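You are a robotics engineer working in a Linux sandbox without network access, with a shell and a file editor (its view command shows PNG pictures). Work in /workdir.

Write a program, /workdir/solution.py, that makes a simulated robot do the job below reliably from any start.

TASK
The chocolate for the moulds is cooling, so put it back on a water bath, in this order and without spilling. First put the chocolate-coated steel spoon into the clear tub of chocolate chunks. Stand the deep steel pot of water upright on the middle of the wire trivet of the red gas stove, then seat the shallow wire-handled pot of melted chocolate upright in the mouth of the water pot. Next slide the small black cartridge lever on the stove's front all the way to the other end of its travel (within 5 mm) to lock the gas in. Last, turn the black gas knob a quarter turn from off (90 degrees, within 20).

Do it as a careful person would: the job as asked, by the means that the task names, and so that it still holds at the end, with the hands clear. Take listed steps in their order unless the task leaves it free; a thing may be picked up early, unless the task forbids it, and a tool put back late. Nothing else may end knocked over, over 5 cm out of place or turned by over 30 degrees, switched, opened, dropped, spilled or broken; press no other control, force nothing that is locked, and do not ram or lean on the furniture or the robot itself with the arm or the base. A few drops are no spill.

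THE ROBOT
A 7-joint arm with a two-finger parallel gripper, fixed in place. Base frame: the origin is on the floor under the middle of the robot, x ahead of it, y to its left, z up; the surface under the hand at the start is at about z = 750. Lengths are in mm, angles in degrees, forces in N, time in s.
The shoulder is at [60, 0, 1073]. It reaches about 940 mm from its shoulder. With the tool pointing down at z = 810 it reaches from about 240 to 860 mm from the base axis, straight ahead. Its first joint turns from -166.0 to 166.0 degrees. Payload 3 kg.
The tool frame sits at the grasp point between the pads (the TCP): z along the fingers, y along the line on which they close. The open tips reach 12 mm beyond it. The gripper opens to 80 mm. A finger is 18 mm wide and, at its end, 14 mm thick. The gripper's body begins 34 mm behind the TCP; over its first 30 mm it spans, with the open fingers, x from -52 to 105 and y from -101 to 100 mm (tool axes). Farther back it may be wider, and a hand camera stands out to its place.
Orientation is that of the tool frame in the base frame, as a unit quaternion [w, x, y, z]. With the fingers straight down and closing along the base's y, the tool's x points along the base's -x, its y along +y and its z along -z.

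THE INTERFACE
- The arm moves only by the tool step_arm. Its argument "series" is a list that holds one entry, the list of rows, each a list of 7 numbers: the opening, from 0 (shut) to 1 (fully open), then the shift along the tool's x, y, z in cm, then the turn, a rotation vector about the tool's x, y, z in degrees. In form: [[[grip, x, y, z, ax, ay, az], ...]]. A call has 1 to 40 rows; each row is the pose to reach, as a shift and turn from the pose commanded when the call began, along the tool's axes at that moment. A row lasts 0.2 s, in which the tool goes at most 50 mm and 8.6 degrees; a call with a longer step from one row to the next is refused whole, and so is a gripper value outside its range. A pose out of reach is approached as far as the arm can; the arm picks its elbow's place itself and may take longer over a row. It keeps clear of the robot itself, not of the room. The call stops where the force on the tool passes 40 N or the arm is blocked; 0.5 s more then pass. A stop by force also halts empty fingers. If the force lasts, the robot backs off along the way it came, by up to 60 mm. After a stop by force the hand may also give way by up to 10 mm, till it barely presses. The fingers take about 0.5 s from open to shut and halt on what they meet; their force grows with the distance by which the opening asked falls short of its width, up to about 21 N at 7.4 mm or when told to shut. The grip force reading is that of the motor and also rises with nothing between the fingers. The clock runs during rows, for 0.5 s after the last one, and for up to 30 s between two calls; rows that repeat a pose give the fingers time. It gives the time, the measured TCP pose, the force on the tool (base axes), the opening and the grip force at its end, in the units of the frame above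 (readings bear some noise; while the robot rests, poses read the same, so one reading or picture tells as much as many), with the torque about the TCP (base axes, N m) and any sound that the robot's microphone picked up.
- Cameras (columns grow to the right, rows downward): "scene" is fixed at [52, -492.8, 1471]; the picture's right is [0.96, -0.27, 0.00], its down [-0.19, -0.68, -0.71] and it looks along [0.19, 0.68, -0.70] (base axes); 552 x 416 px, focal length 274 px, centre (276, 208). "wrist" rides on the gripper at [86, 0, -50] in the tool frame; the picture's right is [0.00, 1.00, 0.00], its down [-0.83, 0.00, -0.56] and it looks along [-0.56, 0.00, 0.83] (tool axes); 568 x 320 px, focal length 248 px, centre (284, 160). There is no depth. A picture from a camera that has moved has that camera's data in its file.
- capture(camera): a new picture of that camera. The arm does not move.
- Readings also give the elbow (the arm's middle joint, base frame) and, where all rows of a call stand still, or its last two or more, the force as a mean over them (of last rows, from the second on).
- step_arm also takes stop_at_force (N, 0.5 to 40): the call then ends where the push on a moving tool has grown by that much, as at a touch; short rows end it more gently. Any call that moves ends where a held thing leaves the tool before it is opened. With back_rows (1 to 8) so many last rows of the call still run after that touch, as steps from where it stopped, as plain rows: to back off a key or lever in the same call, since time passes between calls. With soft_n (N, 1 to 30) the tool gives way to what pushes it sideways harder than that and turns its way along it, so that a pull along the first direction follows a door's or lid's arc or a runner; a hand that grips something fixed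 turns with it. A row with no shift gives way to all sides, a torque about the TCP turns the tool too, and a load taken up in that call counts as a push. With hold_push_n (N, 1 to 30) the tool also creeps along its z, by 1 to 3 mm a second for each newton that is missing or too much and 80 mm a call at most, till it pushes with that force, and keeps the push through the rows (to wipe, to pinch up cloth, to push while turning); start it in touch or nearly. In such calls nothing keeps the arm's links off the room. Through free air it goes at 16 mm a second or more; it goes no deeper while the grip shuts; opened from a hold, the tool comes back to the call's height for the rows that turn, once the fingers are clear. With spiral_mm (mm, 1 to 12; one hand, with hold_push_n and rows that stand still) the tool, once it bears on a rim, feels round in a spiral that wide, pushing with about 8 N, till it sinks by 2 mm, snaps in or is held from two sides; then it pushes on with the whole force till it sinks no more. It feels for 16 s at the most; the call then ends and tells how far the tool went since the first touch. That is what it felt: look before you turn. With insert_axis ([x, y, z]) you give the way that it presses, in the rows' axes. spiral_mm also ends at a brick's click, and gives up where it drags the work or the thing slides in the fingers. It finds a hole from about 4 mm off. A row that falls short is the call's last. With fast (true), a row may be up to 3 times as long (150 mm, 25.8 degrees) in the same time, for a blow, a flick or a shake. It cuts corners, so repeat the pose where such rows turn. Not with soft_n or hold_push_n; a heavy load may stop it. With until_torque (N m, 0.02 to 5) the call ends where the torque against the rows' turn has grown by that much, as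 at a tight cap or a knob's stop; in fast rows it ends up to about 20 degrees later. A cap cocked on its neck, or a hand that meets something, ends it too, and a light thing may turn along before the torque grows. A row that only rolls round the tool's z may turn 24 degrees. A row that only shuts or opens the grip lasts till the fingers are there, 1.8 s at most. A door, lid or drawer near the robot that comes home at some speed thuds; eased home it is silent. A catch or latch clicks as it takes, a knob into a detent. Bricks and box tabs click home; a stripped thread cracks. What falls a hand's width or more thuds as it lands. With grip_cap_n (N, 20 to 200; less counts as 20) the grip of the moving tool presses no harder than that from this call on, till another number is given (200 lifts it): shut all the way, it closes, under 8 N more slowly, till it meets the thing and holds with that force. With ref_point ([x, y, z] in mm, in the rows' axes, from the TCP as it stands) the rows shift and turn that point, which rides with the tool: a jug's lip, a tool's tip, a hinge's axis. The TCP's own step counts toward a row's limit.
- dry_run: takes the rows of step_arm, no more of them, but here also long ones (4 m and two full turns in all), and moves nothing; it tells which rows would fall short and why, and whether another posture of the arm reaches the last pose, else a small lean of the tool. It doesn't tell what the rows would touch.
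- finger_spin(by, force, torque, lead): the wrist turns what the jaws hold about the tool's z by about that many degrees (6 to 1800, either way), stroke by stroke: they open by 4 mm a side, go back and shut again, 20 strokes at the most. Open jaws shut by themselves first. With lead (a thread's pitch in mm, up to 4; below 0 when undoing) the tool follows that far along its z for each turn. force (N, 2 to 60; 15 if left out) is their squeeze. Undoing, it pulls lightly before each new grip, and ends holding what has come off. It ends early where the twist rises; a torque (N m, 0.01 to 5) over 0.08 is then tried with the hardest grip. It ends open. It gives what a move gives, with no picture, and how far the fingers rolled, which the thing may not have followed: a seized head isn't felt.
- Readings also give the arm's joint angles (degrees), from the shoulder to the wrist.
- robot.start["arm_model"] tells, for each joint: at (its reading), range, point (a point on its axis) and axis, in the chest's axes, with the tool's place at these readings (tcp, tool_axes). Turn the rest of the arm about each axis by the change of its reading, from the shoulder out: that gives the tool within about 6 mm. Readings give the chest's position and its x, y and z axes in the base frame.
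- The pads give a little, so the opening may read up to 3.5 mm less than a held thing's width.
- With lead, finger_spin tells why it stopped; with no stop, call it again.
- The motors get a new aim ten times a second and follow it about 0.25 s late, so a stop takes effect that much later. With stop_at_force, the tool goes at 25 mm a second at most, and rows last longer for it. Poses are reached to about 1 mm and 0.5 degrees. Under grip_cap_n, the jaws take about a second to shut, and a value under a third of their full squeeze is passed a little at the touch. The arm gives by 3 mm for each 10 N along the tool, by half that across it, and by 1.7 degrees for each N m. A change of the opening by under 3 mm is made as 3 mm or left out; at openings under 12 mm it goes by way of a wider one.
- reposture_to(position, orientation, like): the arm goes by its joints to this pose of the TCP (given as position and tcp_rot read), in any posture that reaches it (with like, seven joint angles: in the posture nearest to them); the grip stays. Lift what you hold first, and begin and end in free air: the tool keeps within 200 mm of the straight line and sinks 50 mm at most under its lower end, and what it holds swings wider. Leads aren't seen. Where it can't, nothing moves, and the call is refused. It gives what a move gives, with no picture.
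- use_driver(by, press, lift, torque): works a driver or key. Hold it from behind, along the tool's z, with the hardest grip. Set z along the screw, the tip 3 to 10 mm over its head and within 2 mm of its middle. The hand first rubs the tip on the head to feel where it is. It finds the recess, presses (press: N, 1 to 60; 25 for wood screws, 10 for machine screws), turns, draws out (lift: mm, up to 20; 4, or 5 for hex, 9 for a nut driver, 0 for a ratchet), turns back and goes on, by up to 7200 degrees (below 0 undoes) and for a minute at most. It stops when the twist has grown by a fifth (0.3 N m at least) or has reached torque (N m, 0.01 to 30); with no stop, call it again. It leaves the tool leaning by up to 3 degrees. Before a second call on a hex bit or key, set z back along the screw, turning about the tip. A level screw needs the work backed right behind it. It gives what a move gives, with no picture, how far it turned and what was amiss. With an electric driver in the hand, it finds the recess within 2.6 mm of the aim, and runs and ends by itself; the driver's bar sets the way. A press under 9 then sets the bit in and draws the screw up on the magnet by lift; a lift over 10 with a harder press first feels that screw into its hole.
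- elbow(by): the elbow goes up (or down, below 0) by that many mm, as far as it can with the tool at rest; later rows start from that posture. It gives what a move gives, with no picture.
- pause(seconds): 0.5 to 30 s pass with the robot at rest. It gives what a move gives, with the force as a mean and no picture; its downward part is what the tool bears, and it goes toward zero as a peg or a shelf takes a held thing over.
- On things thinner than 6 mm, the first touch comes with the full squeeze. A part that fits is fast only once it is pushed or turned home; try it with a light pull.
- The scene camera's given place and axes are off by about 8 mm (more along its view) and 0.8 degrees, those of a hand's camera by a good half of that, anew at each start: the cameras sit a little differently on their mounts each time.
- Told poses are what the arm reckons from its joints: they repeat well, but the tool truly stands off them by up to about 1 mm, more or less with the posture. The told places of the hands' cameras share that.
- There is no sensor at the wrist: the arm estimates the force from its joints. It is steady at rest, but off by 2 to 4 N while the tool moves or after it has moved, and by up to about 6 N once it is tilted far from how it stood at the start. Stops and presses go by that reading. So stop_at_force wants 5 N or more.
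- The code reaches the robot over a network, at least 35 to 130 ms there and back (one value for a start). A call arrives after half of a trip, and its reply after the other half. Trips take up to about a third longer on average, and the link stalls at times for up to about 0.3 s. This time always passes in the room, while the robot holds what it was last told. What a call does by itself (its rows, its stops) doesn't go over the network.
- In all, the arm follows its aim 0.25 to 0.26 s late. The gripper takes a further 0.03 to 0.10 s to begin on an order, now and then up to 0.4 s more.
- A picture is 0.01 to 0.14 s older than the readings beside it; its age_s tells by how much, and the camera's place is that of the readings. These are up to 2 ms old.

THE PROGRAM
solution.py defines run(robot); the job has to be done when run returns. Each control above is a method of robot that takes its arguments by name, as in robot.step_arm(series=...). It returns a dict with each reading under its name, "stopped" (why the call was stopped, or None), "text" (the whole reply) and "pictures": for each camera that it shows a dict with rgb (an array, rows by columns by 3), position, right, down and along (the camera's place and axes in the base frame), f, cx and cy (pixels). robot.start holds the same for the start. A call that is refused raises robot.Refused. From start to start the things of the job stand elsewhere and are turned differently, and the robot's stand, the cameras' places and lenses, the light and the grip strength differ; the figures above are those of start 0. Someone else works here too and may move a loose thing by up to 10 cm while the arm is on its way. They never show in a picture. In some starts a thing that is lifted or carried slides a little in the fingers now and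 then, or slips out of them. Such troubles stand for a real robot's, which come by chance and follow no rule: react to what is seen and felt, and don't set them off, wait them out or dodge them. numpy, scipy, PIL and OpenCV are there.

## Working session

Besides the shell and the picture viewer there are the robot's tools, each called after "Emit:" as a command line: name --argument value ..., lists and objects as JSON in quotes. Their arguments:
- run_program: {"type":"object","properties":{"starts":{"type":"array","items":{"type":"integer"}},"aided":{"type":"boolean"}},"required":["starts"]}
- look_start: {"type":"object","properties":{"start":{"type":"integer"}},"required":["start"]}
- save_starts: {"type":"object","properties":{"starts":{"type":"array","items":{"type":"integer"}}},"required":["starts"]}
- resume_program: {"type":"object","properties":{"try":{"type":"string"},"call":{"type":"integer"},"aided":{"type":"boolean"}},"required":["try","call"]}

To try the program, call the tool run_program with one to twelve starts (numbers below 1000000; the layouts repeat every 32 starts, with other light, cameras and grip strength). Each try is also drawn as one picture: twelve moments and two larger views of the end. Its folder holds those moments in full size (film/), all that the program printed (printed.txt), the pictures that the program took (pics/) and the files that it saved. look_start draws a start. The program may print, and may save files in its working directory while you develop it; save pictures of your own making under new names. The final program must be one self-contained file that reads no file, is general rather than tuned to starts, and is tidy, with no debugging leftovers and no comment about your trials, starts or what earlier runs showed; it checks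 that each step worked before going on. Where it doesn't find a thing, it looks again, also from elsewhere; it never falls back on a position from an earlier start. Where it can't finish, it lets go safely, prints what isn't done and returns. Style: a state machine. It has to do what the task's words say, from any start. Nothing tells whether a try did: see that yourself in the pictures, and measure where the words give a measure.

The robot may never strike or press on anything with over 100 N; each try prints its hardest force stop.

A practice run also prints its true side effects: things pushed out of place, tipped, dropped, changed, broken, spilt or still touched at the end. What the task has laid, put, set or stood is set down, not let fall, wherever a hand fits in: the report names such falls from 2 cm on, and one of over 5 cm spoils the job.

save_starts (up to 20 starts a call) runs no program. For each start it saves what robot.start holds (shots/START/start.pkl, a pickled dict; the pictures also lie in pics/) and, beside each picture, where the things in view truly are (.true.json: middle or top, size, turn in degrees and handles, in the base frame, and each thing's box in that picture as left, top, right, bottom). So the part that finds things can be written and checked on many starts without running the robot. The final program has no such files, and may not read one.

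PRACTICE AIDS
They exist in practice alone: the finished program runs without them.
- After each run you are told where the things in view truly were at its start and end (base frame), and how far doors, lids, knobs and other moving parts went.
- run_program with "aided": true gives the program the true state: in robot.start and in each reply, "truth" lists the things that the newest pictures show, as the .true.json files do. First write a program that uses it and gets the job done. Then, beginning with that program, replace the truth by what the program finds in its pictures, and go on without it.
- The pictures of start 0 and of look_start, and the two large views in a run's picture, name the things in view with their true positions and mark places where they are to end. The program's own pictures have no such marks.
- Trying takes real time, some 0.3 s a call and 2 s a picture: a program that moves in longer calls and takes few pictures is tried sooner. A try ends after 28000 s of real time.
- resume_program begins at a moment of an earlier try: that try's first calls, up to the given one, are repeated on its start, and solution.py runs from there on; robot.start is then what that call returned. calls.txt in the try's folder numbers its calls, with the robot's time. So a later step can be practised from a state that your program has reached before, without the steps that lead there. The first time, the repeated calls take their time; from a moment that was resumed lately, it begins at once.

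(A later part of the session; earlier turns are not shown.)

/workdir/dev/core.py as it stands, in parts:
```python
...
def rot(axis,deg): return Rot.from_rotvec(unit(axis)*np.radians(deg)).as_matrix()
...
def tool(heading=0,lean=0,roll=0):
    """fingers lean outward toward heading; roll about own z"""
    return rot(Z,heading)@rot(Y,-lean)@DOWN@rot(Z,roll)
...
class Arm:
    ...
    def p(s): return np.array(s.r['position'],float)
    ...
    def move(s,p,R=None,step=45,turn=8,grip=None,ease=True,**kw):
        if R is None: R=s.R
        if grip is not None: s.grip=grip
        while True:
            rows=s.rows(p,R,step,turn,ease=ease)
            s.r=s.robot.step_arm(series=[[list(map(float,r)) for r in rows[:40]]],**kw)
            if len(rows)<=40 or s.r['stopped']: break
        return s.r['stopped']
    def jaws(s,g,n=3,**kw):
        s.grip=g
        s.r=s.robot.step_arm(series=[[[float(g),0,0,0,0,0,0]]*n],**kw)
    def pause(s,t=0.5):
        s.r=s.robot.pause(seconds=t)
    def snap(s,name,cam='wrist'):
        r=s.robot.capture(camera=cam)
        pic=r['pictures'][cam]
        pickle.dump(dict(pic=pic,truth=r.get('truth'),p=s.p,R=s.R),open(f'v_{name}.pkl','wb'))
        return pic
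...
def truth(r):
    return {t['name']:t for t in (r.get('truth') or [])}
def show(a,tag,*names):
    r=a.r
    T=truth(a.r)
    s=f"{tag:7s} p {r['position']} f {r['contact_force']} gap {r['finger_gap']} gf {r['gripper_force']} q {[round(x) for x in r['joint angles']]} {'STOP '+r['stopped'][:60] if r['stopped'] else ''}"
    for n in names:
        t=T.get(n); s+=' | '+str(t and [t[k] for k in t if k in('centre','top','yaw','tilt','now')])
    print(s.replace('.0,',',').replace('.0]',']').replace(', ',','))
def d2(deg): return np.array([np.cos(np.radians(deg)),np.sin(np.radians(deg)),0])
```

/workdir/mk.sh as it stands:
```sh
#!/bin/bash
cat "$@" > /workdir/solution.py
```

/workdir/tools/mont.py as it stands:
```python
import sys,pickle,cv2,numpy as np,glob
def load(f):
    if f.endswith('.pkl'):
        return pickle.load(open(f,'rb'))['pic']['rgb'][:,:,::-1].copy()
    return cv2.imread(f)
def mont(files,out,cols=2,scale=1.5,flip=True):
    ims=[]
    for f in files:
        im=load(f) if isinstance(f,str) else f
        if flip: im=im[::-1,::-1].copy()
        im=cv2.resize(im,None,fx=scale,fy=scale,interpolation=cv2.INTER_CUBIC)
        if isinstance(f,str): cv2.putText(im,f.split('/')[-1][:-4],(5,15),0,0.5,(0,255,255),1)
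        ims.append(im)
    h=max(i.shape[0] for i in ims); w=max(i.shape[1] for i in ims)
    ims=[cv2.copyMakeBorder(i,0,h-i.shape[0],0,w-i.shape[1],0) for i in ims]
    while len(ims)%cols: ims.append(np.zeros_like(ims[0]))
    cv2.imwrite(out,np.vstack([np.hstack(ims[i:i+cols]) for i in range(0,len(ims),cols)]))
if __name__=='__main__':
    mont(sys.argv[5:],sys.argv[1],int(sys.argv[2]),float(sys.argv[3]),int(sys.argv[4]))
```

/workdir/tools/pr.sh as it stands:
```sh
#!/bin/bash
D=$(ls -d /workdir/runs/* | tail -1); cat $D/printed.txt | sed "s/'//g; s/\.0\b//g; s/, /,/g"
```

Emit:
run_program --starts '[0]' --aided true

```text
start 0: the program ran to its end; ended at 119 s after 54 calls; force stops 0; side effects: spilled 5 ml or g; something was spilt; picture: runs/007_start0/film.png
truly, at the start (base frame, mm): dessert spoon middle [628.0, 99.0, 764.0], turned -89.0 degrees; chocolate chunk tub middle [844.0, 346.0, 794.0], turned -84.0 degrees; steel water pot middle [349.0, -246.0, 797.0], turned 167.0 degrees; stove trivet top [806.0, 1.0, 865.0], turned -90.0 degrees; melting pot middle [588.0, 393.0, 784.0], turned -100.0 degrees; water bath top [353.0, -228.0, 790.0], turned -171.0 degrees; cartridge lever middle [669.0, -163.0, 818.0], slid to 0.0 (shut 0.0, open 34.0); gas knob middle [669.0, -107.0, 798.0], turned to 0.0 degrees (shut 0.0, open 170.0); filled mould middle [589.0, 225.0, 753.0], turned 2.0 degrees
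truly, at the end (base frame, mm): dessert spoon middle [603.0, 94.0, 763.0], turned -110.0 degrees; chocolate chunk tub middle [844.0, 346.0, 794.0], turned -84.0 degrees; steel water pot middle [349.0, -246.0, 797.0], turned 167.0 degrees; stove trivet top [806.0, 1.0, 865.0], turned -90.0 degrees; melting pot middle [500.0, 344.0, 783.0], turned -114.0 degrees; water bath top [353.0, -228.0, 790.0], turned -171.0 degrees; cartridge lever middle [669.0, -163.0, 818.0], slid to 0.0 (shut 0.0, open 34.0); gas knob middle [669.0, -107.0, 798.0], turned to 0.0 degrees (shut 0.0, open 170.0); filled mould middle [589.0, 225.0, 753.0], turned 2.0 degrees; glossy mould middle [621.0, 563.0, 753.0], turned -83.0 degrees; filled mould middle [728.0, 334.0, 753.0], turned 3.0 degrees; pointed chocolate chunk middle [801.0, 357.0, 834.0], turned -85.0 degrees; chocolate slab middle [814.0, 352.0, 816.0], turned -85.0 degrees; chocolate slab middle [820.0, 344.0, 791.0], turned -85.0 degrees; chocolate wedge middle [835.0, 395.0, 815.0], turned -85.0 degrees; chocolate slab middle [839.0, 379.0, 766.0], turned -84.0 degrees
truly, parts that move: cartridge lever slides from 0 (shut) to 34 (open) mm: 0 at the start, 0 to 0 on the way, 0 at the end; gas knob turns from 0 (shut) to 170 (open) degrees: 0 at the start, 0 to 0 on the way, 0 at the end
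-- rimA
down    p [581.7,353.2,806] f [-0.7,-0.7,0.9] gap 36.3 gf 0.0 q [34,36,1,109,-1,35,90]  | [[588,393,784],-100,0]
shut    p [581.7,353.7,806.8] f [-2.1,-0.5,2.7] gap 16.6 gf 20.4 q [33,36,1,109,0,35,89]  | [[590,394,785],-100,0]
lift    p [581.3,353.8,856.3] f [0.2,0,-1.4] gap 10.9 gf 21.6 q [34,30,0,109,-1,40,90]  | [[572,380,820],-91,45]
back    p [581.4,353.8,856.6] f [-0.4,-0.4,-2.2] gap 35.9 gf 0.1 q [34,31,0,109,-1,41,90]  | [[561,381,813],-96,40]
-- rimB
down    p [525.9,322.4,808.8] f [0.3,0.7,-0.1] gap 35.9 gf 0.0 q [38,28,-3,135,-2,-2,95]  | [[534,362,786],-103,8]
shut    p [525.7,322.8,809.7] f [0.1,2.4,1.2] gap 13.9 gf 21.2 q [38,28,-3,135,-2,-2,95]  | [[538,363,789],-109,3]
lift    p [525,323.2,858.6] f [1.2,0.6,-3.8] gap 10.5 gf 20.9 q [38,20,-4,137,-2,3,95]  | [[529,357,824],-108,26]
back    p [526.3,322.9,841.6] f [0,-0.7,0.4] gap 35.7 gf 0.4 q [37,22,-2,136,-1,1,94]  | [[520,362,795],-113,23]
-- rimC
down    p [497.2,314.6,787.9] f [-0.1,-0.5,1.9] gap 35.7 gf 0.1 q [39,28,-3,128,3,24,101]  | [[512,352,785],-112,9]
shut    p [498.5,315.7,790.9] f [0.8,0.9,4.8] gap 5.2 gf 21.2 q [39,28,-3,129,3,22,101]  | [[507,351,787],-113,10]
lift    p [497.6,314.7,838.3] f [-0.6,0,-3.8] gap 4.6 gf 20.6 q [39,21,-3,129,2,31,101]  | [[507,349,832],-114,13]
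back    p [498.7,316,796.9] f [-0.1,0.2,-0.3] gap 35.7 gf 0.0 q [38,27,-2,128,3,25,100]  | [[503,349,784],-114,10]
-- w55
down    p [459.2,359.5,805.6] f [1.3,-0.5,1.7] gap 63.6 gf 0.0 q [40,30,14,128,-92,58,-28]  | [[494,343,782],-111,13]
shut    p [458.9,359.2,805.8] f [1.7,-0.7,0.6] gap 35.5 gf 20.9 q [40,30,14,128,-92,58,-29]  | [[496,344,782],-112,13]
lift    p [459.1,359.5,855.6] f [1.3,-0.9,-2.4] gap 35.5 gf 21.0 q [40,22,15,131,-88,57,-34]  | [[496,345,832],-112,13]
back    p [459.3,359.1,806.1] f [1.3,-0.6,1.1] gap 63.4 gf 0.0 q [40,30,14,128,-92,58,-28]  | [[496,344,782],-112,13]
-- w45
down    p [463.7,358.6,801.7] f [0.9,-0.6,0.9] gap 63.4 gf 0.0 q [37,29,14,127,-86,48,-35]  | [[498,344,783],-112,10]
shut    p [463.5,359,801.9] f [0.5,-0.6,0] gap 35.7 gf 21.0 q [37,29,14,127,-86,48,-35]  | [[501,342,784],-114,11]
lift    p [464.7,358,851.9] f [1.2,-0.4,-4.5] gap 35.7 gf 20.8 q [35,21,15,130,-81,48,-42]  | [[502,341,833],-114,10]
back    p [463.2,359.9,802.1] f [2.4,-0.7,0.3] gap 63.8 gf 0.1 q [37,29,14,127,-86,48,-35]  | [[500,344,783],-114,11]
```

```bash
cd /workdir && tools/pr.sh | cut -c1-200 | head -10; D=$(ls -d runs/* | tail -1); python3 tools/mont.py tmp/a.png 3 1.1 1 $D/v_rimA_l.pkl $D/v_rimB_l.pkl $D/v_rimC_l.pkl $D/v_w55_g.pkl $D/v_w55_l.pkl $D/v_w45_l.pkl
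```

```text
-- rimA
down    p [581.7,353.2,806] f [-0.7,-0.7,0.9] gap 36.3 gf 0 q [34,36,1,109,-1,35,90]  | [[588,393,784],-100,0]
shut    p [581.7,353.7,806.8] f [-2.1,-0.5,2.7] gap 16.6 gf 20.4 q [33,36,1,109,0,35,89]  | [[590,394,785],-100,0]
lift    p [581.3,353.8,856.3] f [0.2,0,-1.4] gap 10.9 gf 21.6 q [34,30,0,109,-1,40,90]  | [[572,380,820],-91,45]
back    p [581.4,353.8,856.6] f [-0.4,-0.4,-2.2] gap 35.9 gf 0.1 q [34,31,0,109,-1,41,90]  | [[561,381,813],-96,40]
-- rimB
down    p [525.9,322.4,808.8] f [0.3,0.7,-0.1] gap 35.9 gf 0 q [38,28,-3,135,-2,-2,95]  | [[534,362,786],-103,8]
shut    p [525.7,322.8,809.7] f [0.1,2.4,1.2] gap 13.9 gf 21.2 q [38,28,-3,135,-2,-2,95]  | [[538,363,789],-109,3]
lift    p [525,323.2,858.6] f [1.2,0.6,-3.8] gap 10.5 gf 20.9 q [38,20,-4,137,-2,3,95]  | [[529,357,824],-108,26]
back    p [526.3,322.9,841.6] f [0,-0.7,0.4] gap 35.7 gf 0.4 q [37,22,-2,136,-1,1,94]  | [[520,362,795],-113,23]
```

View /workdir/tmp/a.png

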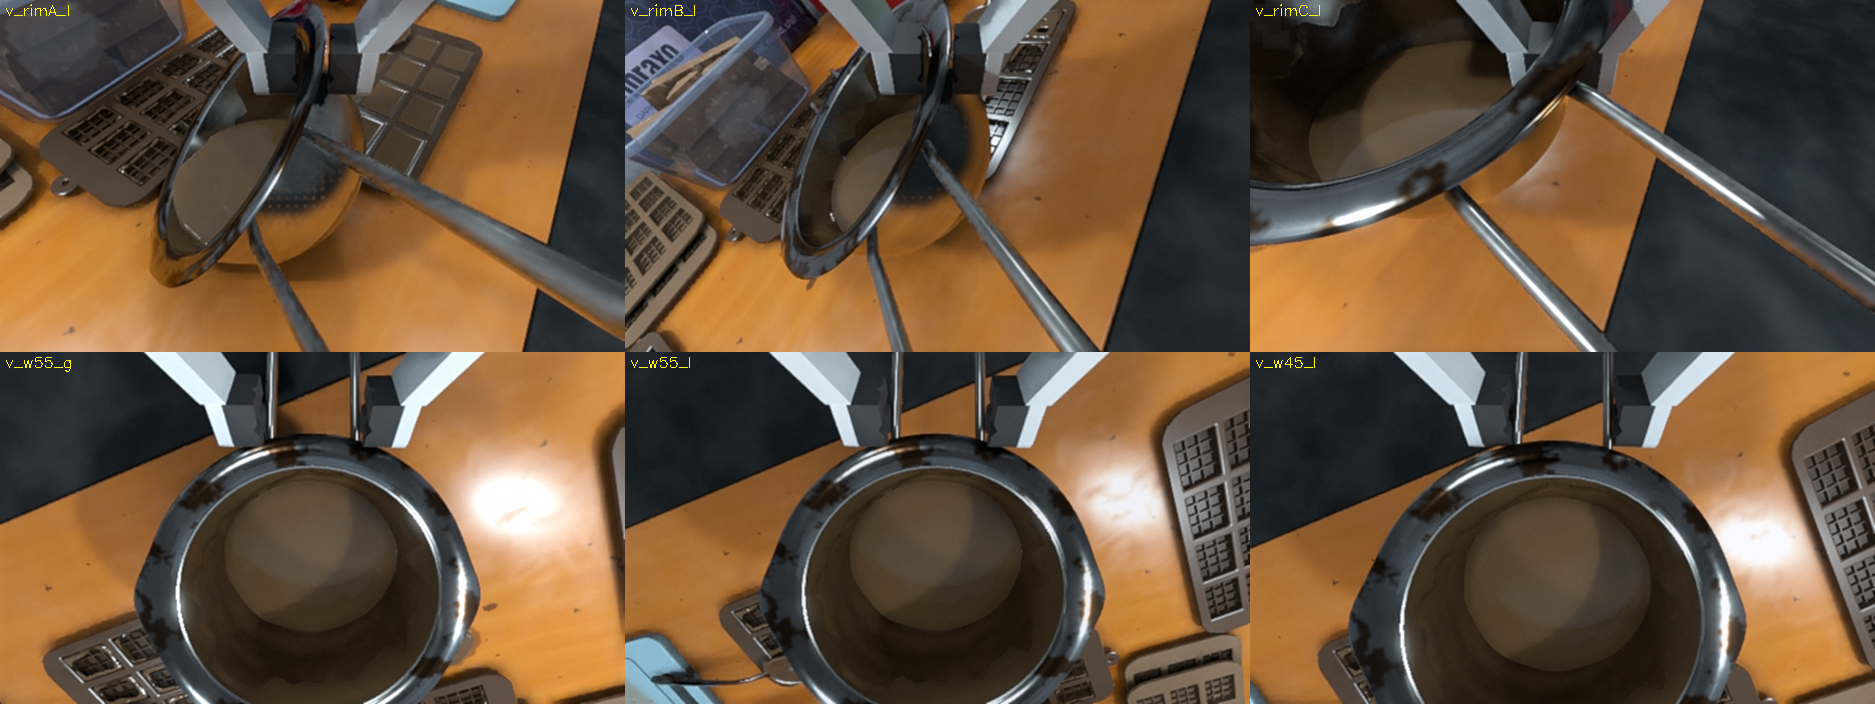

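```bash
cd /workdir && cat > dev/e5.py <<'E'
def run(robot):
    a=Arm(robot); M=('melting pot',); W=('steel water pot',)
    T=truth(robot.start); t=np.array(T['stove trivet']['top'])
    m=T['melting pot']; h=m['yaw']+270
    c=np.array(m['centre'])-41*d2(h); c[2]=750
    w=truth(a.r)['steel water pot']; wc=np.array(w['centre'])-18*d2(w['yaw']+90); wc[2]=959
    print(wc)
    a.move([560,380,1000],tool(0,0))
    a.move([520,400,980],tool(80,0)); a.move([520,400,980],tool(-10,0,-180))
    lean=50
    R=tool(h-180,lean,-180); g=c+81*d2(h)+[0,0,55]+2*R[:,2]
    a.move(g+[0,0,90],R,grip=0.8); a.snap('pre'); a.move(g,R,step=12,stop_at_force=8); show(a,'down',*M)
    a.jaws(0,5); show(a,'shut',*M); a.snap('g')
    a.move(g+[0,0,50],R,step=6); a.pause(1); show(a,'lift',*M); a.snap('l')
    a.move(g+[0,0,240],R,step=20); show(a,'up',*M)
    h=150; R=tool(h-180,lean,-180); g=wc+81*d2(h)+[0,0,1]+2*R[:,2]
    a.move(g+[0,0,80],R,step=20,turn=4); show(a,'over',*M,*W); a.snap('over'); a.snap('over_s','scene')
    for dz in (50,30,15,8,4,0,-3):
        a.move(g+[0,0,dz],R,step=5,ease=False,stop_at_force=6); show(a,str(dz),*M,*W)
    a.jaws(0.8,4); show(a,'open',*M,*W); a.snap('seat')
    a.move(a.p+[0,0,80]); show(a,'clear',*M,*W); a.snap('seat2')
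    a.move([560,0,1100],tool(0,0,-170));a.move([560,-50,1100],tool(0,0,-80)); a.move([560,-130,1000],tool(0,0)); show(a,'ready')
    L=('cartridge lever','gas knob')
    R=tool(-1,35)
    a.move([600,-163,860],R,grip=0); a.snap('lv0')
    a.move([658,-163,850],R); show(a,'above',*L); a.snap('lv1')
    for z in (840,836,832,828,824,820,815,810,806,803,801,799):
        a.move([658,-163,z],R,step=3,ease=False); show(a,str(z),*L)
    a.move([650,-163,850],R); show(a,'up',*L)
    k=np.array([651,-107,798.])
    gap=56
    def at(d,z): return k+[0,-d+gap/2,z+15]
    a.move(at(13,25),R,grip=gap/80); a.snap('kn0')
    for phi in (0,10,20,30,40,50,60,70,80,90):
        f=np.radians(phi); d=13*np.cos(f)+4.5*np.sin(f); z=-13*np.sin(f)+4.5*np.cos(f)
        a.move(at(d,z),R,step=3,ease=False); show(a,str(phi),*L)
    a.snap('kn1')
    a.move(k+[0,0,2],R,step=5); a.jaws(0,5); show(a,'pinch',*L); a.snap('kn2')
    a.jaws(0.6,4); a.move(k+[-50,0,40]); show(a,'end',*L); a.snap('kn3')
E
./mk.sh dev/core.py dev/e5.py; cat runs/006_start0/calls.txt | sed -n 12,20p
```

```text
12 24.1 s capture
13 24.2 s capture
14 26.7 s step_arm
15 27.8 s pause
16 29.3 s step_arm
17 30.5 s step_arm
18 35.1 s step_arm
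19 36.9 s step_arm
20 36.9 s capture
```

Emit:
resume_program --try "runs/006_start0" --call 17 --aided true

```text
start 0: the program ran to its end; ended at 126 s after 65 calls; force stops 0; side effects: none; picture: runs/008_start0/film.png
truly, at the start (base frame, mm): dessert spoon middle [628.0, 99.0, 764.0], turned -89.0 degrees; chocolate chunk tub middle [844.0, 346.0, 794.0], turned -84.0 degrees; steel water pot middle [349.0, -246.0, 797.0], turned 167.0 degrees; stove trivet top [806.0, 1.0, 865.0], turned -90.0 degrees; melting pot middle [588.0, 393.0, 784.0], turned -100.0 degrees; water bath top [353.0, -228.0, 790.0], turned -171.0 degrees; cartridge lever middle [669.0, -163.0, 818.0], slid to 0.0 (shut 0.0, open 34.0); gas knob middle [669.0, -107.0, 798.0], turned to 0.0 degrees (shut 0.0, open 170.0); filled mould middle [589.0, 225.0, 753.0], turned 2.0 degrees
truly, at the end (base frame, mm): dessert spoon middle [628.0, 99.0, 764.0], turned -89.0 degrees; chocolate chunk tub middle [844.0, 346.0, 794.0], turned -84.0 degrees; steel water pot middle [820.0, 7.0, 912.0], turned -72.0 degrees; melting pot middle [768.0, 22.0, 947.0], turned -120.0 degrees; cartridge lever middle [669.0, -163.0, 784.0], slid to 34.0 (shut 0.0, open 34.0); gas knob middle [669.0, -106.0, 798.0], turned to 90.1 degrees (shut 0.0, open 170.0); chopping board middle [608.0, -75.0, 754.0], turned -93.0 degrees; cartridge cover middle [816.0, -160.0, 832.0], turned to -0.0 degrees (shut 0.0, open 100.0); portable gas stove middle [810.0, -27.0, 806.0], turned -91.0 degrees; wire trivet middle [812.0, 10.0, 853.0], turned -90.0 degrees; foil wrapper middle [668.0, -327.0, 751.0], its own corners [[619.0, -319.0, 751.0], [647.0, -372.0, 751.0], [717.0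, -335.0, 750.0], [689.0, -282.0, 751.0]], 100% lying open; foil wrapper middle [671.0, -333.0, 751.0], its own corners [[621.0, -337.0, 751.0], [661.0, -382.0, 751.0], [721.0, -329.0, 751.0], [681.0, -284.0, 751.0]], 100% lying open; foil wrapper middle [674.0, -335.0, 751.0], its own corners [[624.0, -333.0, 751.0], [658.0, -382.0, 751.0], [724.0, -337.0, 751.0], [690.0, -288.0, 751.0]], 100% lying open; label sheet middle [703.0, -366.0, 750.0], its own corners [[501.0, -222.0, 750.0], [507.0, -519.0, 751.0], [905.0, -510.0, 750.0], [899.0, -213.0, 750.0]], 100% lying open; filled mould middle [589.0, 225.0, 753.0], turned 2.0 degrees; gold pouch middle [738.0, -452.0, 751.0], its own corners [[667.0, -421.0, 750.0], [681.0, -506.0, 751.0], [809.0, -483.0, 751.0], [795.0, -398.0, 751.0]], 100% lying open
truly, parts that move: cartridge lever slides from 0 (shut) to 34 (open) mm: 0 at the start, 0 to 34 on the way, 34 at the end; gas knob turns from 0 (shut) to 170 (open) degrees: 0 at the start, 0 to 90.1 on the way, 90.1 at the end; cartridge cover turns from 0 (shut) to 100 (open) degrees: -0 at the start, -0 to -0 on the way, -0 at the end
20]  | [[669,-163,796],21.8] | [[669,-107,798],0]
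810     p [657.8,-163.1,810.2] f [0.5,0.3,5] gap 0.0 gf 14.4 q [-11,35,2,112,116,5,-123]  | [[669,-163,791],26.6] | [[669,-107,798],0]
806     p [658.2,-162.9,805.1] f [0.4,-2,4.9] gap 0.0 gf 14.0 q [-11,36,2,112,116,4,-123]  | [[669,-163,786],31.8] | [[669,-107,798],0]
803     p [657.6,-162.7,803.2] f [1.4,-0.6,5.1] gap 0.0 gf 14.9 q [-11,36,1,112,116,5,-124]  | [[669,-163,784],33.6] | [[669,-107,798],0]
801     p [657.6,-162.7,802.7] f [0.2,-0.1,8.1] gap 0.0 gf 14.7 q [-12,36,2,111,116,4,-125]  | [[669,-163,784],34] | [[669,-107,798],0]
799     p [657.6,-162.8,802.4] f [-3.6,1.8,15.9] gap 0.0 gf 13.9 q [-12,36,2,111,116,4,-125]  | [[669,-163,784],34] | [[669,-107,798],0]
up      p [650.3,-163.2,843.6] f [0.7,-0.2,-1.6] gap 0.0 gf 15.0 q [-15,30,6,116,106,2,-115]  | [[669,-163,784],34] | [[669,-107,798],0]
0       p [650.8,-92.1,817.6] f [1.4,-0.6,0.6] gap 56.1 gf 0.1 q [0,33,-3,114,129,3,-130]  | [[669,-163,784],34] | [[669,-107,798],0]
10      p [650.7,-92.7,815.8] f [1.2,0.3,2.1] gap 56.1 gf 0.1 q [1,33,-4,114,130,3,-130]  | [[669,-163,784],34] | [[669,-107,798],1]
20      p [650.1,-93.1,812.1] f [0.9,-0.2,2.3] gap 56.3 gf 0.1 q [1,33,-4,114,130,3,-130]  | [[669,-163,784],34] | [[669,-107,798],14.2]
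30      p [650.4,-93.1,810.8] f [-1.5,-0.5,3.4] gap 56.3 gf 0.3 q [1,34,-4,114,131,3,-130]  | [[669,-163,784],34] | [[669,-107,798],19.6]
40      p [651.5,-91.7,807.8] f [-1.1,-2.4,2.3] gap 56.7 gf 1.5 q [1,34,-4,114,130,4,-130]  | [[669,-163,784],34] | [[669,-107,798],37.8]
50      p [651.4,-90.6,805.8] f [-0.4,-2.3,2.5] gap 56.7 gf 0.7 q [1,34,-4,113,131,4,-130]  | [[669,-163,784],34] | [[669,-107,798],46.6]
60      p [651.7,-89.1,804.9] f [0.8,-2.3,1.8] gap 56.7 gf 0.8 q [3,34,-6,113,134,4,-132]  | [[669,-163,784],34] | [[669,-107,798],55.2]
70      p [650.8,-87.7,801.6] f [1,-1.6,0.9] gap 56.5 gf 0.2 q [3,35,-6,113,132,4,-131]  | [[669,-163,784],34] | [[669,-107,798],66.6]
80      p [651.2,-85.8,800.6] f [1.1,-2.5,1] gap 56.7 gf 0.6 q [3,35,-6,113,133,4,-132]  | [[669,-163,784],34] | [[669,-107,798],75.7]
90      p [650.9,-83.8,800.2] f [1.6,-2.8,0.6] gap 56.7 gf 1.0 q [4,35,-6,113,133,4,-132]  | [[669,-163,784],34] | [[669,-107,798],86.3]
pinch   p [650.4,-106.3,800.4] f [0.4,0.2,0] gap 8.8 gf 21.2 q [0,35,-4,113,130,5,-130]  | [[669,-163,784],34] | [[669,-106,798],90.1]
end     p [602,-106.1,837.9] f [1,0.6,-0.9] gap 47.9 gf 0.0 q [1,24,-6,124,131,6,-133]  | [[669,-163,784],34] | [[669,-106,798],90.1]
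```

```bash
cd /workdir && tools/pr.sh | cut -c1-190 | head -26; D=$(ls -d runs/* | tail -1); python3 tools/mont.py tmp/a.png 3 1.1 1 $D/v_pre.pkl $D/v_l.pkl $D/v_over.pkl $D/v_seat.pkl $D/v_seat2.pkl $D/v_lv0.pkl $D/v_lv1.pkl $D/v_kn2.pkl $D/v_kn3.pkl
```

```text
[800.88098271   1.4376941  959.        ]
down    p [550.1,399.9,806.1] f [-0.4,-1.5,6.3] gap 64 gf 1.5 q [59,37,-16,114,-89,31,-41]  | [[584,394,783],-100,10]
shut    p [549.8,399.7,804.4] f [1.6,-1,2.2] gap 35.5 gf 21.6 q [59,37,-16,114,-89,31,-41]  | [[590,393,783],-101,11]
lift    p [550.2,399.2,852.9] f [0.9,-0.6,-3.7] gap 35.3 gf 21.5 q [59,30,-16,117,-86,32,-46]  | [[590,393,830],-100,11]
up      p [549.6,400.5,1043.6] f [1.5,-1.2,-2.7] gap 34.9 gf 20.9 q [57,8,-12,121,-69,40,-73]  | [[590,395,1020],-100,12]
over    p [730.3,40.6,1039.6] f [0.2,0.8,-2] gap 34.9 gf 20.8 q [35,15,-32,117,-69,20,-84]  | [[766,21,1015],-120,11] | [[818,7,912],-72,0]
50      p [732.1,40.6,1008.9] f [1.1,-0.7,-1.6] gap 34.9 gf 20.9 q [35,18,-33,117,-74,18,-77]  | [[768,22,985],-120,11] | [[818,7,912],-72,0]
30      p [732.3,41.3,989] f [1.3,-0.7,-1] gap 34.9 gf 20.6 q [35,21,-34,116,-77,17,-73]  | [[768,22,965],-120,11] | [[818,7,912],-72,0]
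15      p [732.6,41.4,974.9] f [1,-1.3,3.6] gap 34.9 gf 20.3 q [36,23,-36,116,-79,16,-70]  | [[769,22,951],-120,12] | [[818,7,912],-72,0]
8       p [732.2,42.2,972.5] f [1.4,-1.3,5.5] gap 35.1 gf 20.5 q [36,23,-36,116,-79,16,-69] STOP stopped in row 2: the force on the tool changed by as much a | [[769,21,950],-121,12] | [[818
4       p [731.2,42.3,971.2] f [-1.3,-0.2,6.3] gap 34.6 gf 21.2 q [36,23,-36,116,-80,15,-68] STOP stopped in row 2: the force on the tool changed by as much a | [[769,21,950],-121,15] | [[81
0       p [731.3,42.6,970.1] f [0.6,-0.4,6] gap 34.6 gf 21 q [36,23,-36,116,-80,15,-68] STOP stopped in row 3: the force on the tool changed by as much a | [[770,20,951],-121,17] | [[818,7,9
-3      p [731.4,42.6,968.9] f [-1.5,0,5.7] gap 34.6 gf 21.1 q [36,24,-35,116,-79,15,-69] STOP stopped in row 3: the force on the tool changed by as much a | [[771,20,952],-120,21] | [[819,7
open    p [731.2,42.9,969] f [0.6,-1,2.4] gap 63.6 gf 0 q [36,24,-35,116,-79,15,-69]  | [[770,20,950],-120,11] | [[820,7,912],-72,0]
clear   p [732.9,40.7,1046] f [-0.4,-0.7,-0.4] gap 63.6 gf 0 q [33,14,-31,117,-65,21,-88]  | [[768,21,947],-120,1] | [[820,6,912],-72,0]
ready   p [560.3,-130.4,999.6] f [-0.4,0.4,0.4] gap 63.6 gf 0.1 q [8,0,-23,130,0,50,-15] 
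above   p [657.8,-162.7,850.3] f [0.4,0.1,-0.6] gap 0 gf 14.8 q [-15,30,7,116,102,2,-110]  | [[669,-163,818],0.1] | [[669,-107,798],0]
840     p [658.1,-163.4,840.6] f [1.5,0.5,-0.1] gap 0 gf 15 q [-14,31,6,115,106,2,-114]  | [[669,-163,818],0.1] | [[669,-107,798],0]
836     p [658.3,-163.4,836.3] f [1.4,0.7,3.2] gap 0 gf 14.7 q [-14,32,6,115,106,2,-114]  | [[669,-163,817],0.3] | [[669,-107,798],0]
832     p [657.6,-162.7,832.4] f [1.2,0.5,4.8] gap 0 gf 14.1 q [-14,32,5,114,108,3,-116]  | [[669,-163,813],4.4] | [[669,-107,798],0]
828     p [657.4,-162.6,828.2] f [1.4,1,4] gap 0 gf 15.1 q [-13,33,4,114,110,3,-118]  | [[669,-163,809],8.6] | [[669,-107,798],0]
824     p [658.6,-163.2,823.9] f [-0.7,1,3.8] gap 0 gf 14.3 q [-12,33,4,113,111,3,-119]  | [[669,-163,805],13] | [[669,-107,798],0]
820     p [658.4,-163.3,820.6] f [1.1,1.3,4.1] gap 0 gf 14.7 q [-13,34,4,113,110,3,-118]  | [[669,-163,802],16.2] | [[669,-107,798],0]
815     p [658.1,-163.2,814.9] f [1.1,-0.3,4.6] gap 0 gf 14.4 q [-12,34,3,113,112,4,-120]  | [[669,-163,796],21.8] | [[669,-107,798],0]
810     p [657.8,-163.1,810.2] f [0.5,0.3,5] gap 0 gf 14.4 q [-11,35,2,112,116,5,-123]  | [[669,-163,791],26.6] | [[669,-107,798],0]
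806     p [658.2,-162.9,805.1] f [0.4,-2,4.9] gap 0 gf 14 q [-11,36,2,112,116,4,-123]  | [[669,-163,786],31.8] | [[669,-107,798],0]
```

View /workdir/tmp/a.png

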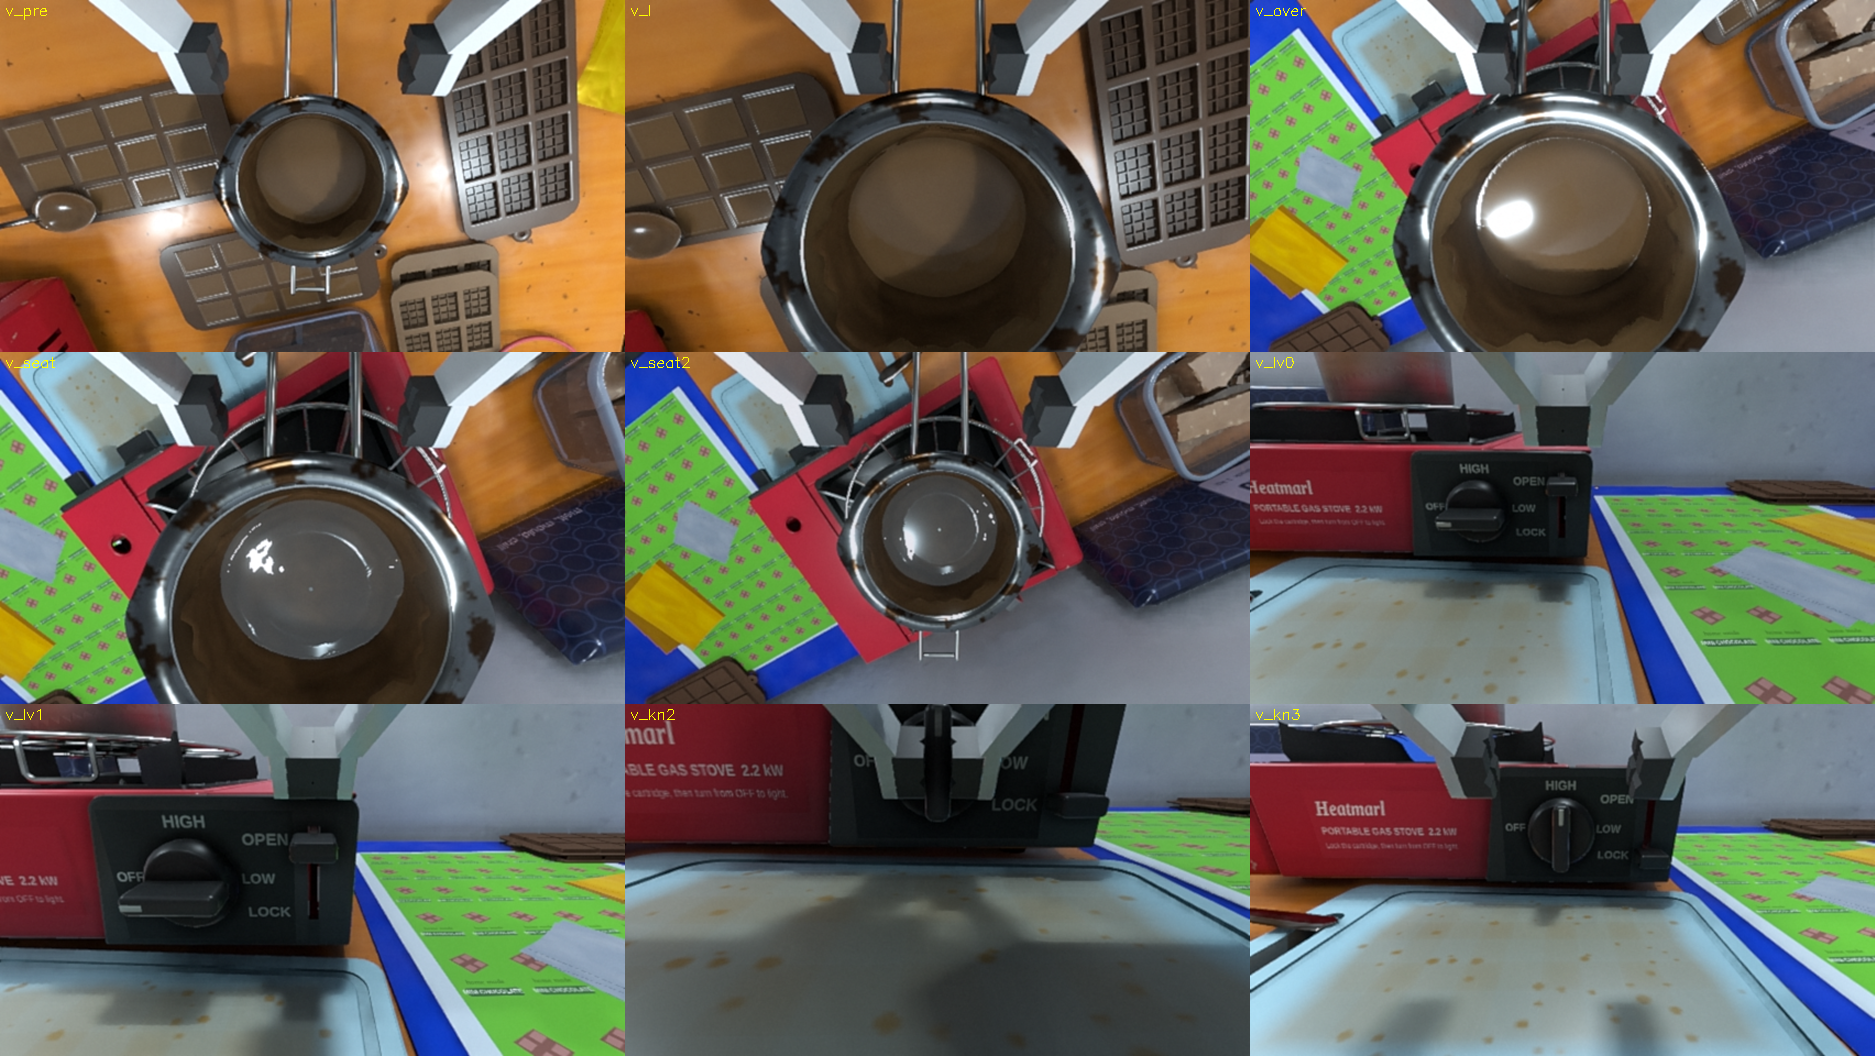

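```bash
cd /workdir && cat > dev/e6.py <<'E'
def run(robot):
    a=Arm(robot)
    a.move([390,100,950],tool(0,0),grip=0)
    def probe(tag,R,z0,xy=(390,100)):
        a.move([*xy,z0],R)
        s=a.move([*xy,742],R,step=4,ease=False,stop_at_force=6); a.pause(0.5)
        n=-(a.R.T@Z)
        print(tag,'dir',n.round(3),'support',round(a.p[2]-750,1),'f',a.f,bool(s),[round(x) for x in a.r['joint angles']])
        a.move([*xy,z0+30],R)
    probe('down',tool(0,0),780)
    for t in (20,28,40,55): probe('wing+%d'%t,tool(0,0)@rot(X,t),840 if t>30 else 790)
    a.move([390,100,900],tool(0,0))
    for t in (28,45): probe('wing-%d'%t,tool(0,0)@rot(X,-t),830)
    a.move([390,100,900],tool(90,0))
    for t in (25,35,50): probe('cam%d'%t,tool(90,t),850)
    a.move([390,100,900],tool(90,0))
    for t in (-40,-50,-60,-70): probe('back%d'%t,tool(90,t),800,(390,0))
    for t,u in ((-30,20),(-30,30),(-45,20)): probe('diag%d,%d'%(t,u),tool(90,t)@rot(X,u),830,(390,0))
E
./mk.sh dev/core.py dev/e6.py
```

```text
(no output)
```

Emit:
run_program --starts '[0]' --aided true

```text
start 0: the program ran to its end; ended at 132 s after 72 calls; force stops 4, the hardest at 40 N; side effects: none; picture: runs/009_start0/film.png
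truly, at the start (base frame, mm): dessert spoon middle [628.0, 99.0, 764.0], turned -89.0 degrees; chocolate chunk tub middle [844.0, 346.0, 794.0], turned -84.0 degrees; steel water pot middle [349.0, -246.0, 797.0], turned 167.0 degrees; stove trivet top [806.0, 1.0, 865.0], turned -90.0 degrees; melting pot middle [588.0, 393.0, 784.0], turned -100.0 degrees; water bath top [353.0, -228.0, 790.0], turned -171.0 degrees; cartridge lever middle [669.0, -163.0, 818.0], slid to 0.0 (shut 0.0, open 34.0); gas knob middle [669.0, -107.0, 798.0], turned to 0.0 degrees (shut 0.0, open 170.0); filled mould middle [589.0, 225.0, 753.0], turned 2.0 degrees
truly, at the end (base frame, mm): dessert spoon middle [628.0, 99.0, 764.0], turned -89.0 degrees; chocolate chunk tub middle [844.0, 346.0, 794.0], turned -84.0 degrees; steel water pot middle [349.0, -246.0, 797.0], turned 167.0 degrees; stove trivet top [806.0, 1.0, 865.0], turned -90.0 degrees; melting pot middle [588.0, 393.0, 784.0], turned -100.0 degrees; water bath top [353.0, -228.0, 790.0], turned -171.0 degrees; cartridge lever middle [669.0, -163.0, 818.0], slid to 0.0 (shut 0.0, open 34.0); gas knob middle [669.0, -107.0, 798.0], turned to 0.0 degrees (shut 0.0, open 170.0); chopping board middle [608.0, -75.0, 754.0], turned -93.0 degrees; filled mould middle [589.0, 225.0, 753.0], turned 2.0 degrees; portable gas stove middle [810.0, -27.0, 806.0], turned -91.0 degrees; wire trivet middle [812.0, 9.0, 853.0], turned -90.0 degrees; foil wrapper middle [668.0, -327.0, 751.0], its own corners [[619.0, -319.0, 751.0], [647.0, -372.0, 751.0], [717.0, -335.0, 750.0], [689.0, -282.0, 751.0]], 100% lying open; foil wrapper middle [671.0, -333.0, 751.0], its own corners [[621.0, -337.0, 751.0], [661.0, -382.0, 751.0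], [721.0, -329.0, 751.0], [681.0, -284.0, 751.0]], 100% lying open
truly, parts that move: cartridge lever slides from 0 (shut) to 34 (open) mm: 0 at the start, 0 to 0 on the way, 0 at the end; gas knob turns from 0 (shut) to 170 (open) degrees: 0 at the start, 0 to 0 on the way, 0 at the end
down dir [-0. -0.  1.] support 12.3 f [ 0.4  0.  -0.6] True [18, 17, 0, 163, 4, 1, 14]
wing+20 dir [0.001 0.341 0.94 ] support 16.2 f [-0.8 -0.5  0.9] True [38, 17, -19, 156, -42, 20, 61]
wing+28 dir [-0.     0.473  0.881] support 16.9 f [ 0.4 -0.6 -0.1] True [41, 18, -17, 153, -44, 30, 67]
wing+40 dir [-0.001  0.643  0.766] support 33.2 f [-0.2 -0.4  1. ] True [43, 18, -13, 149, -45, 45, 70]
wing+55 dir [0.002 0.817 0.577] support 57.6 f [ 0.  -0.8  2.1] True [46, 21, -10, 143, -44, 63, 73]
wing-28 dir [-0.001 -0.464  0.886] support 17.1 f [ 0.1 -0.9  0. ] True [127, -32, -121, 161, 44, 0, -42]
wing-45 dir [-0.005 -0.706  0.708] support 41.5 f [-0.8  0.   3.2] True [109, -36, -114, 160, 48, 16, -55]
cam25 dir [0.422 0.004 0.906] support 14.7 f [ 0.3  0.  -0.2] True [126, -33, -128, 164, 4, -3, -100]
cam35 dir [0.576 0.001 0.818] support 15.2 f [ 0.3 -0.8 -0.3] True [114, -42, -124, 163, 1, 1, -107]
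cam50 dir [ 0.767 -0.003  0.641] support 41.8 f [ 0.7 -0.5 -0.2] True [96, -53, -119, 162, -2, 13, -113]
back-40 dir [-0.644 -0.002  0.765] support 15.2 f [ 0.6 -0.8  0.4] True [43, 21, -28, 154, -59, 34, -18]
back-50 dir [-0.769 -0.001  0.64 ] support 14.8 f [ 0.6 -0.7  1.1] True [45, 25, -25, 151, -57, 44, -15]
back-60 dir [-0.866 -0.002  0.499] support 22.5 f [ 0.  -0.4  1.8] True [47, 28, -22, 147, -55, 55, -13]
back-70 dir [-0.941  0.007  0.338] support 33.9 f [-0.6 -1.3  0.6] True [50, 32, -20, 144, -53, 65, -11]
diag-30,20 dir [-0.499  0.292  0.816] support 18.7 f [0.7 0.  2.9] True [37, 17, -29, 157, -110, 25, 23]
diag-30,30 dir [-0.499  0.423  0.756] support 19.8 f [ 0.9 -0.3  1.3] True [36, 16, -26, 160, -126, 32, 40]
diag-45,20 dir [-0.703  0.243  0.668] support 17.8 f [ 0.4 -1.4  1.3] True [39, 20, -22, 157, -95, 40, 14]
```

```bash
cd /workdir && grep -n -i "stop" runs/009_start0/calls.txt | head; cat > tmp/opt.py <<'E'
import sys; sys.path.insert(0,'dev')
from core import *
def box(x,y,z,s=4):
    g=[np.linspace(a,b,max(2,int((b-a)/s)+1)) for a,b in (x,y,z)]
    P=np.stack(np.meshgrid(*g),-1).reshape(-1,3)
    m=np.zeros(len(P),bool)
    for i,(a,b) in enumerate((x,y,z)): m|=(P[:,i]==a)|(P[:,i]==b)
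    return P[m]
H=np.vstack([box((-31,31),(-99,99),(-100,-36),6),box((-52,-31),(-99,-50),(-90,-46),8),box((67,103),(-15,15),(-70,-38),8)])
def dbox(P,lo,hi):
    d=np.maximum(np.array(lo)-P,P-np.array(hi))
    return (np.linalg.norm(np.maximum(d,0),axis=1)+np.minimum(d.max(1),0)).min()
res=[]
for y in (60,80,100,110,120,128):
  zs={60:767,80:770,100:772,110:772,120:772,128:769}[y]
  for cam in (90,-90):
   for psi in (0,15):
    best=[]
    for th in range(0,41,3):
      for al in range(-60,61,10):
        R=rot(Z,psi)@rot(X,al)@rot(Y,-th)@tool(cam,0)
        p=np.array([628,y,zs])-4*R[:,2]
        P=p+H@R.T
        c=(P[:,2].min()-757,dbox(P,(687,-185,750),(940,134,836)),dbox(P,(700,-105,750),(930,112,865)))
        best.append((round(min(c),1),th,al,np.round(c).tolist()))
    best.sort(reverse=True); print(y,cam,psi,best[:2])
E
python3 tmp/opt.py | sed 's/np.float64//g'
```

```text
60 90 0 [((0.7), 27, 0, [1.0, 6.0, 2.0]), ((-2.2), 24, 0, [6.0, 1.0, -2.0])]
60 90 15 [((-3.7), 27, 0, [1.0, 3.0, -4.0]), ((-4.1), 24, -10, [1.0, 1.0, -4.0])]
60 -90 0 [((0.7), 27, 0, [1.0, 6.0, 2.0]), ((-2.2), 24, 0, [6.0, 1.0, -2.0])]
60 -90 15 [((-3.7), 27, 0, [1.0, 3.0, -4.0]), ((-4.1), 24, -10, [1.0, 1.0, -4.0])]
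80 90 0 [((1.9), 27, 0, [4.0, 8.0, 2.0]), ((-1.5), 27, 10, [-2.0, 3.0, 2.0])]
80 90 15 [((-1.1), 24, -20, [-1.0, 2.0, -0.0]), ((-1.5), 27, -10, [-2.0, 9.0, 0.0])]
80 -90 0 [((1.9), 27, 0, [4.0, 8.0, 2.0]), ((-1.5), 27, 10, [-2.0, 3.0, 2.0])]
80 -90 15 [((-1.1), 24, -20, [-1.0, 2.0, -0.0]), ((-1.5), 27, -10, [-2.0, 9.0, 0.0])]
100 90 0 [((1.9), 27, 0, [6.0, 10.0, 2.0]), ((0.5), 27, 10, [0.0, 5.0, 2.0])]
100 90 15 [((3.2), 12, -50, [3.0, 4.0, 30.0]), ((2.2), 9, -50, [7.0, 2.0, 27.0])]
100 -90 0 [((1.9), 27, 0, [6.0, 10.0, 2.0]), ((0.5), 27, 10, [0.0, 5.0, 2.0])]
100 -90 15 [((2.1), 21, -20, [6.0, 3.0, 2.0]), ((0.9), 24, -20, [1.0, 6.0, 4.0])]
110 90 0 [((1.9), 27, 0, [6.0, 10.0, 2.0]), ((0.5), 27, 10, [0.0, 5.0, 2.0])]
110 90 15 [((8.3), 6, -50, [10.0, 8.0, 33.0]), ((6.7), 9, -50, [7.0, 11.0, 36.0])]
110 -90 0 [((1.9), 27, 0, [6.0, 10.0, 2.0]), ((0.5), 27, 10, [0.0, 5.0, 2.0])]
110 -90 15 [((4.5), 21, -20, [6.0, 5.0, 11.0]), ((1.6), 18, -20, [11.0, 2.0, 10.0])]
120 90 0 [((4.6), 9, -50, [7.0, 5.0, 28.0]), ((3.2), 12, -50, [3.0, 7.0, 31.0])]
120 90 15 [((10.4), 9, -40, [13.0, 10.0, 35.0]), ((10.2), 6, -50, [10.0, 17.0, 43.0])]
120 -90 0 [((2.6), 21, -20, [6.0, 3.0, 3.0]), ((1.9), 27, 0, [6.0, 10.0, 2.0])]
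120 -90 15 [((6.1), 21, -20, [6.0, 7.0, 21.0]), ((5.9), 24, -10, [6.0, 7.0, 9.0])]
128 90 0 [((7.2), 6, -50, [7.0, 10.0, 33.0]), ((5.9), 3, -50, [6.0, 7.0, 30.0])]
128 90 15 [((14.6), 6, -40, [15.0, 16.0, 41.0]), ((13.7), 3, -40, [19.0, 14.0, 38.0])]
128 -90 0 [((1.9), 27, 0, [3.0, 7.0, 2.0]), ((1.7), 21, -20, [3.0, 2.0, 11.0])]
128 -90 15 [((3.1), 21, -20, [3.0, 5.0, 28.0]), ((2.9), 24, -10, [3.0, 6.0, 16.0])]
```

```bash
cd /workdir && python3 -c "
import cv2
im=cv2.imread('runs/009_start0/film.png'); print(im.shape)
im=cv2.imread('runs/009_start0/film/00_0s.png'); print(im.shape)"; awk '{print $1,$2,$4}' runs/009_start0/calls.txt | head -3; cat runs/009_start0/calls.txt | cut -c1-100 | awk 'NF>4' | head
```

```text
(1000, 1280, 3)
(400, 640, 3)
1 1.8 step_arm
2 3.5 step_arm
3 5.5 step_arm
```

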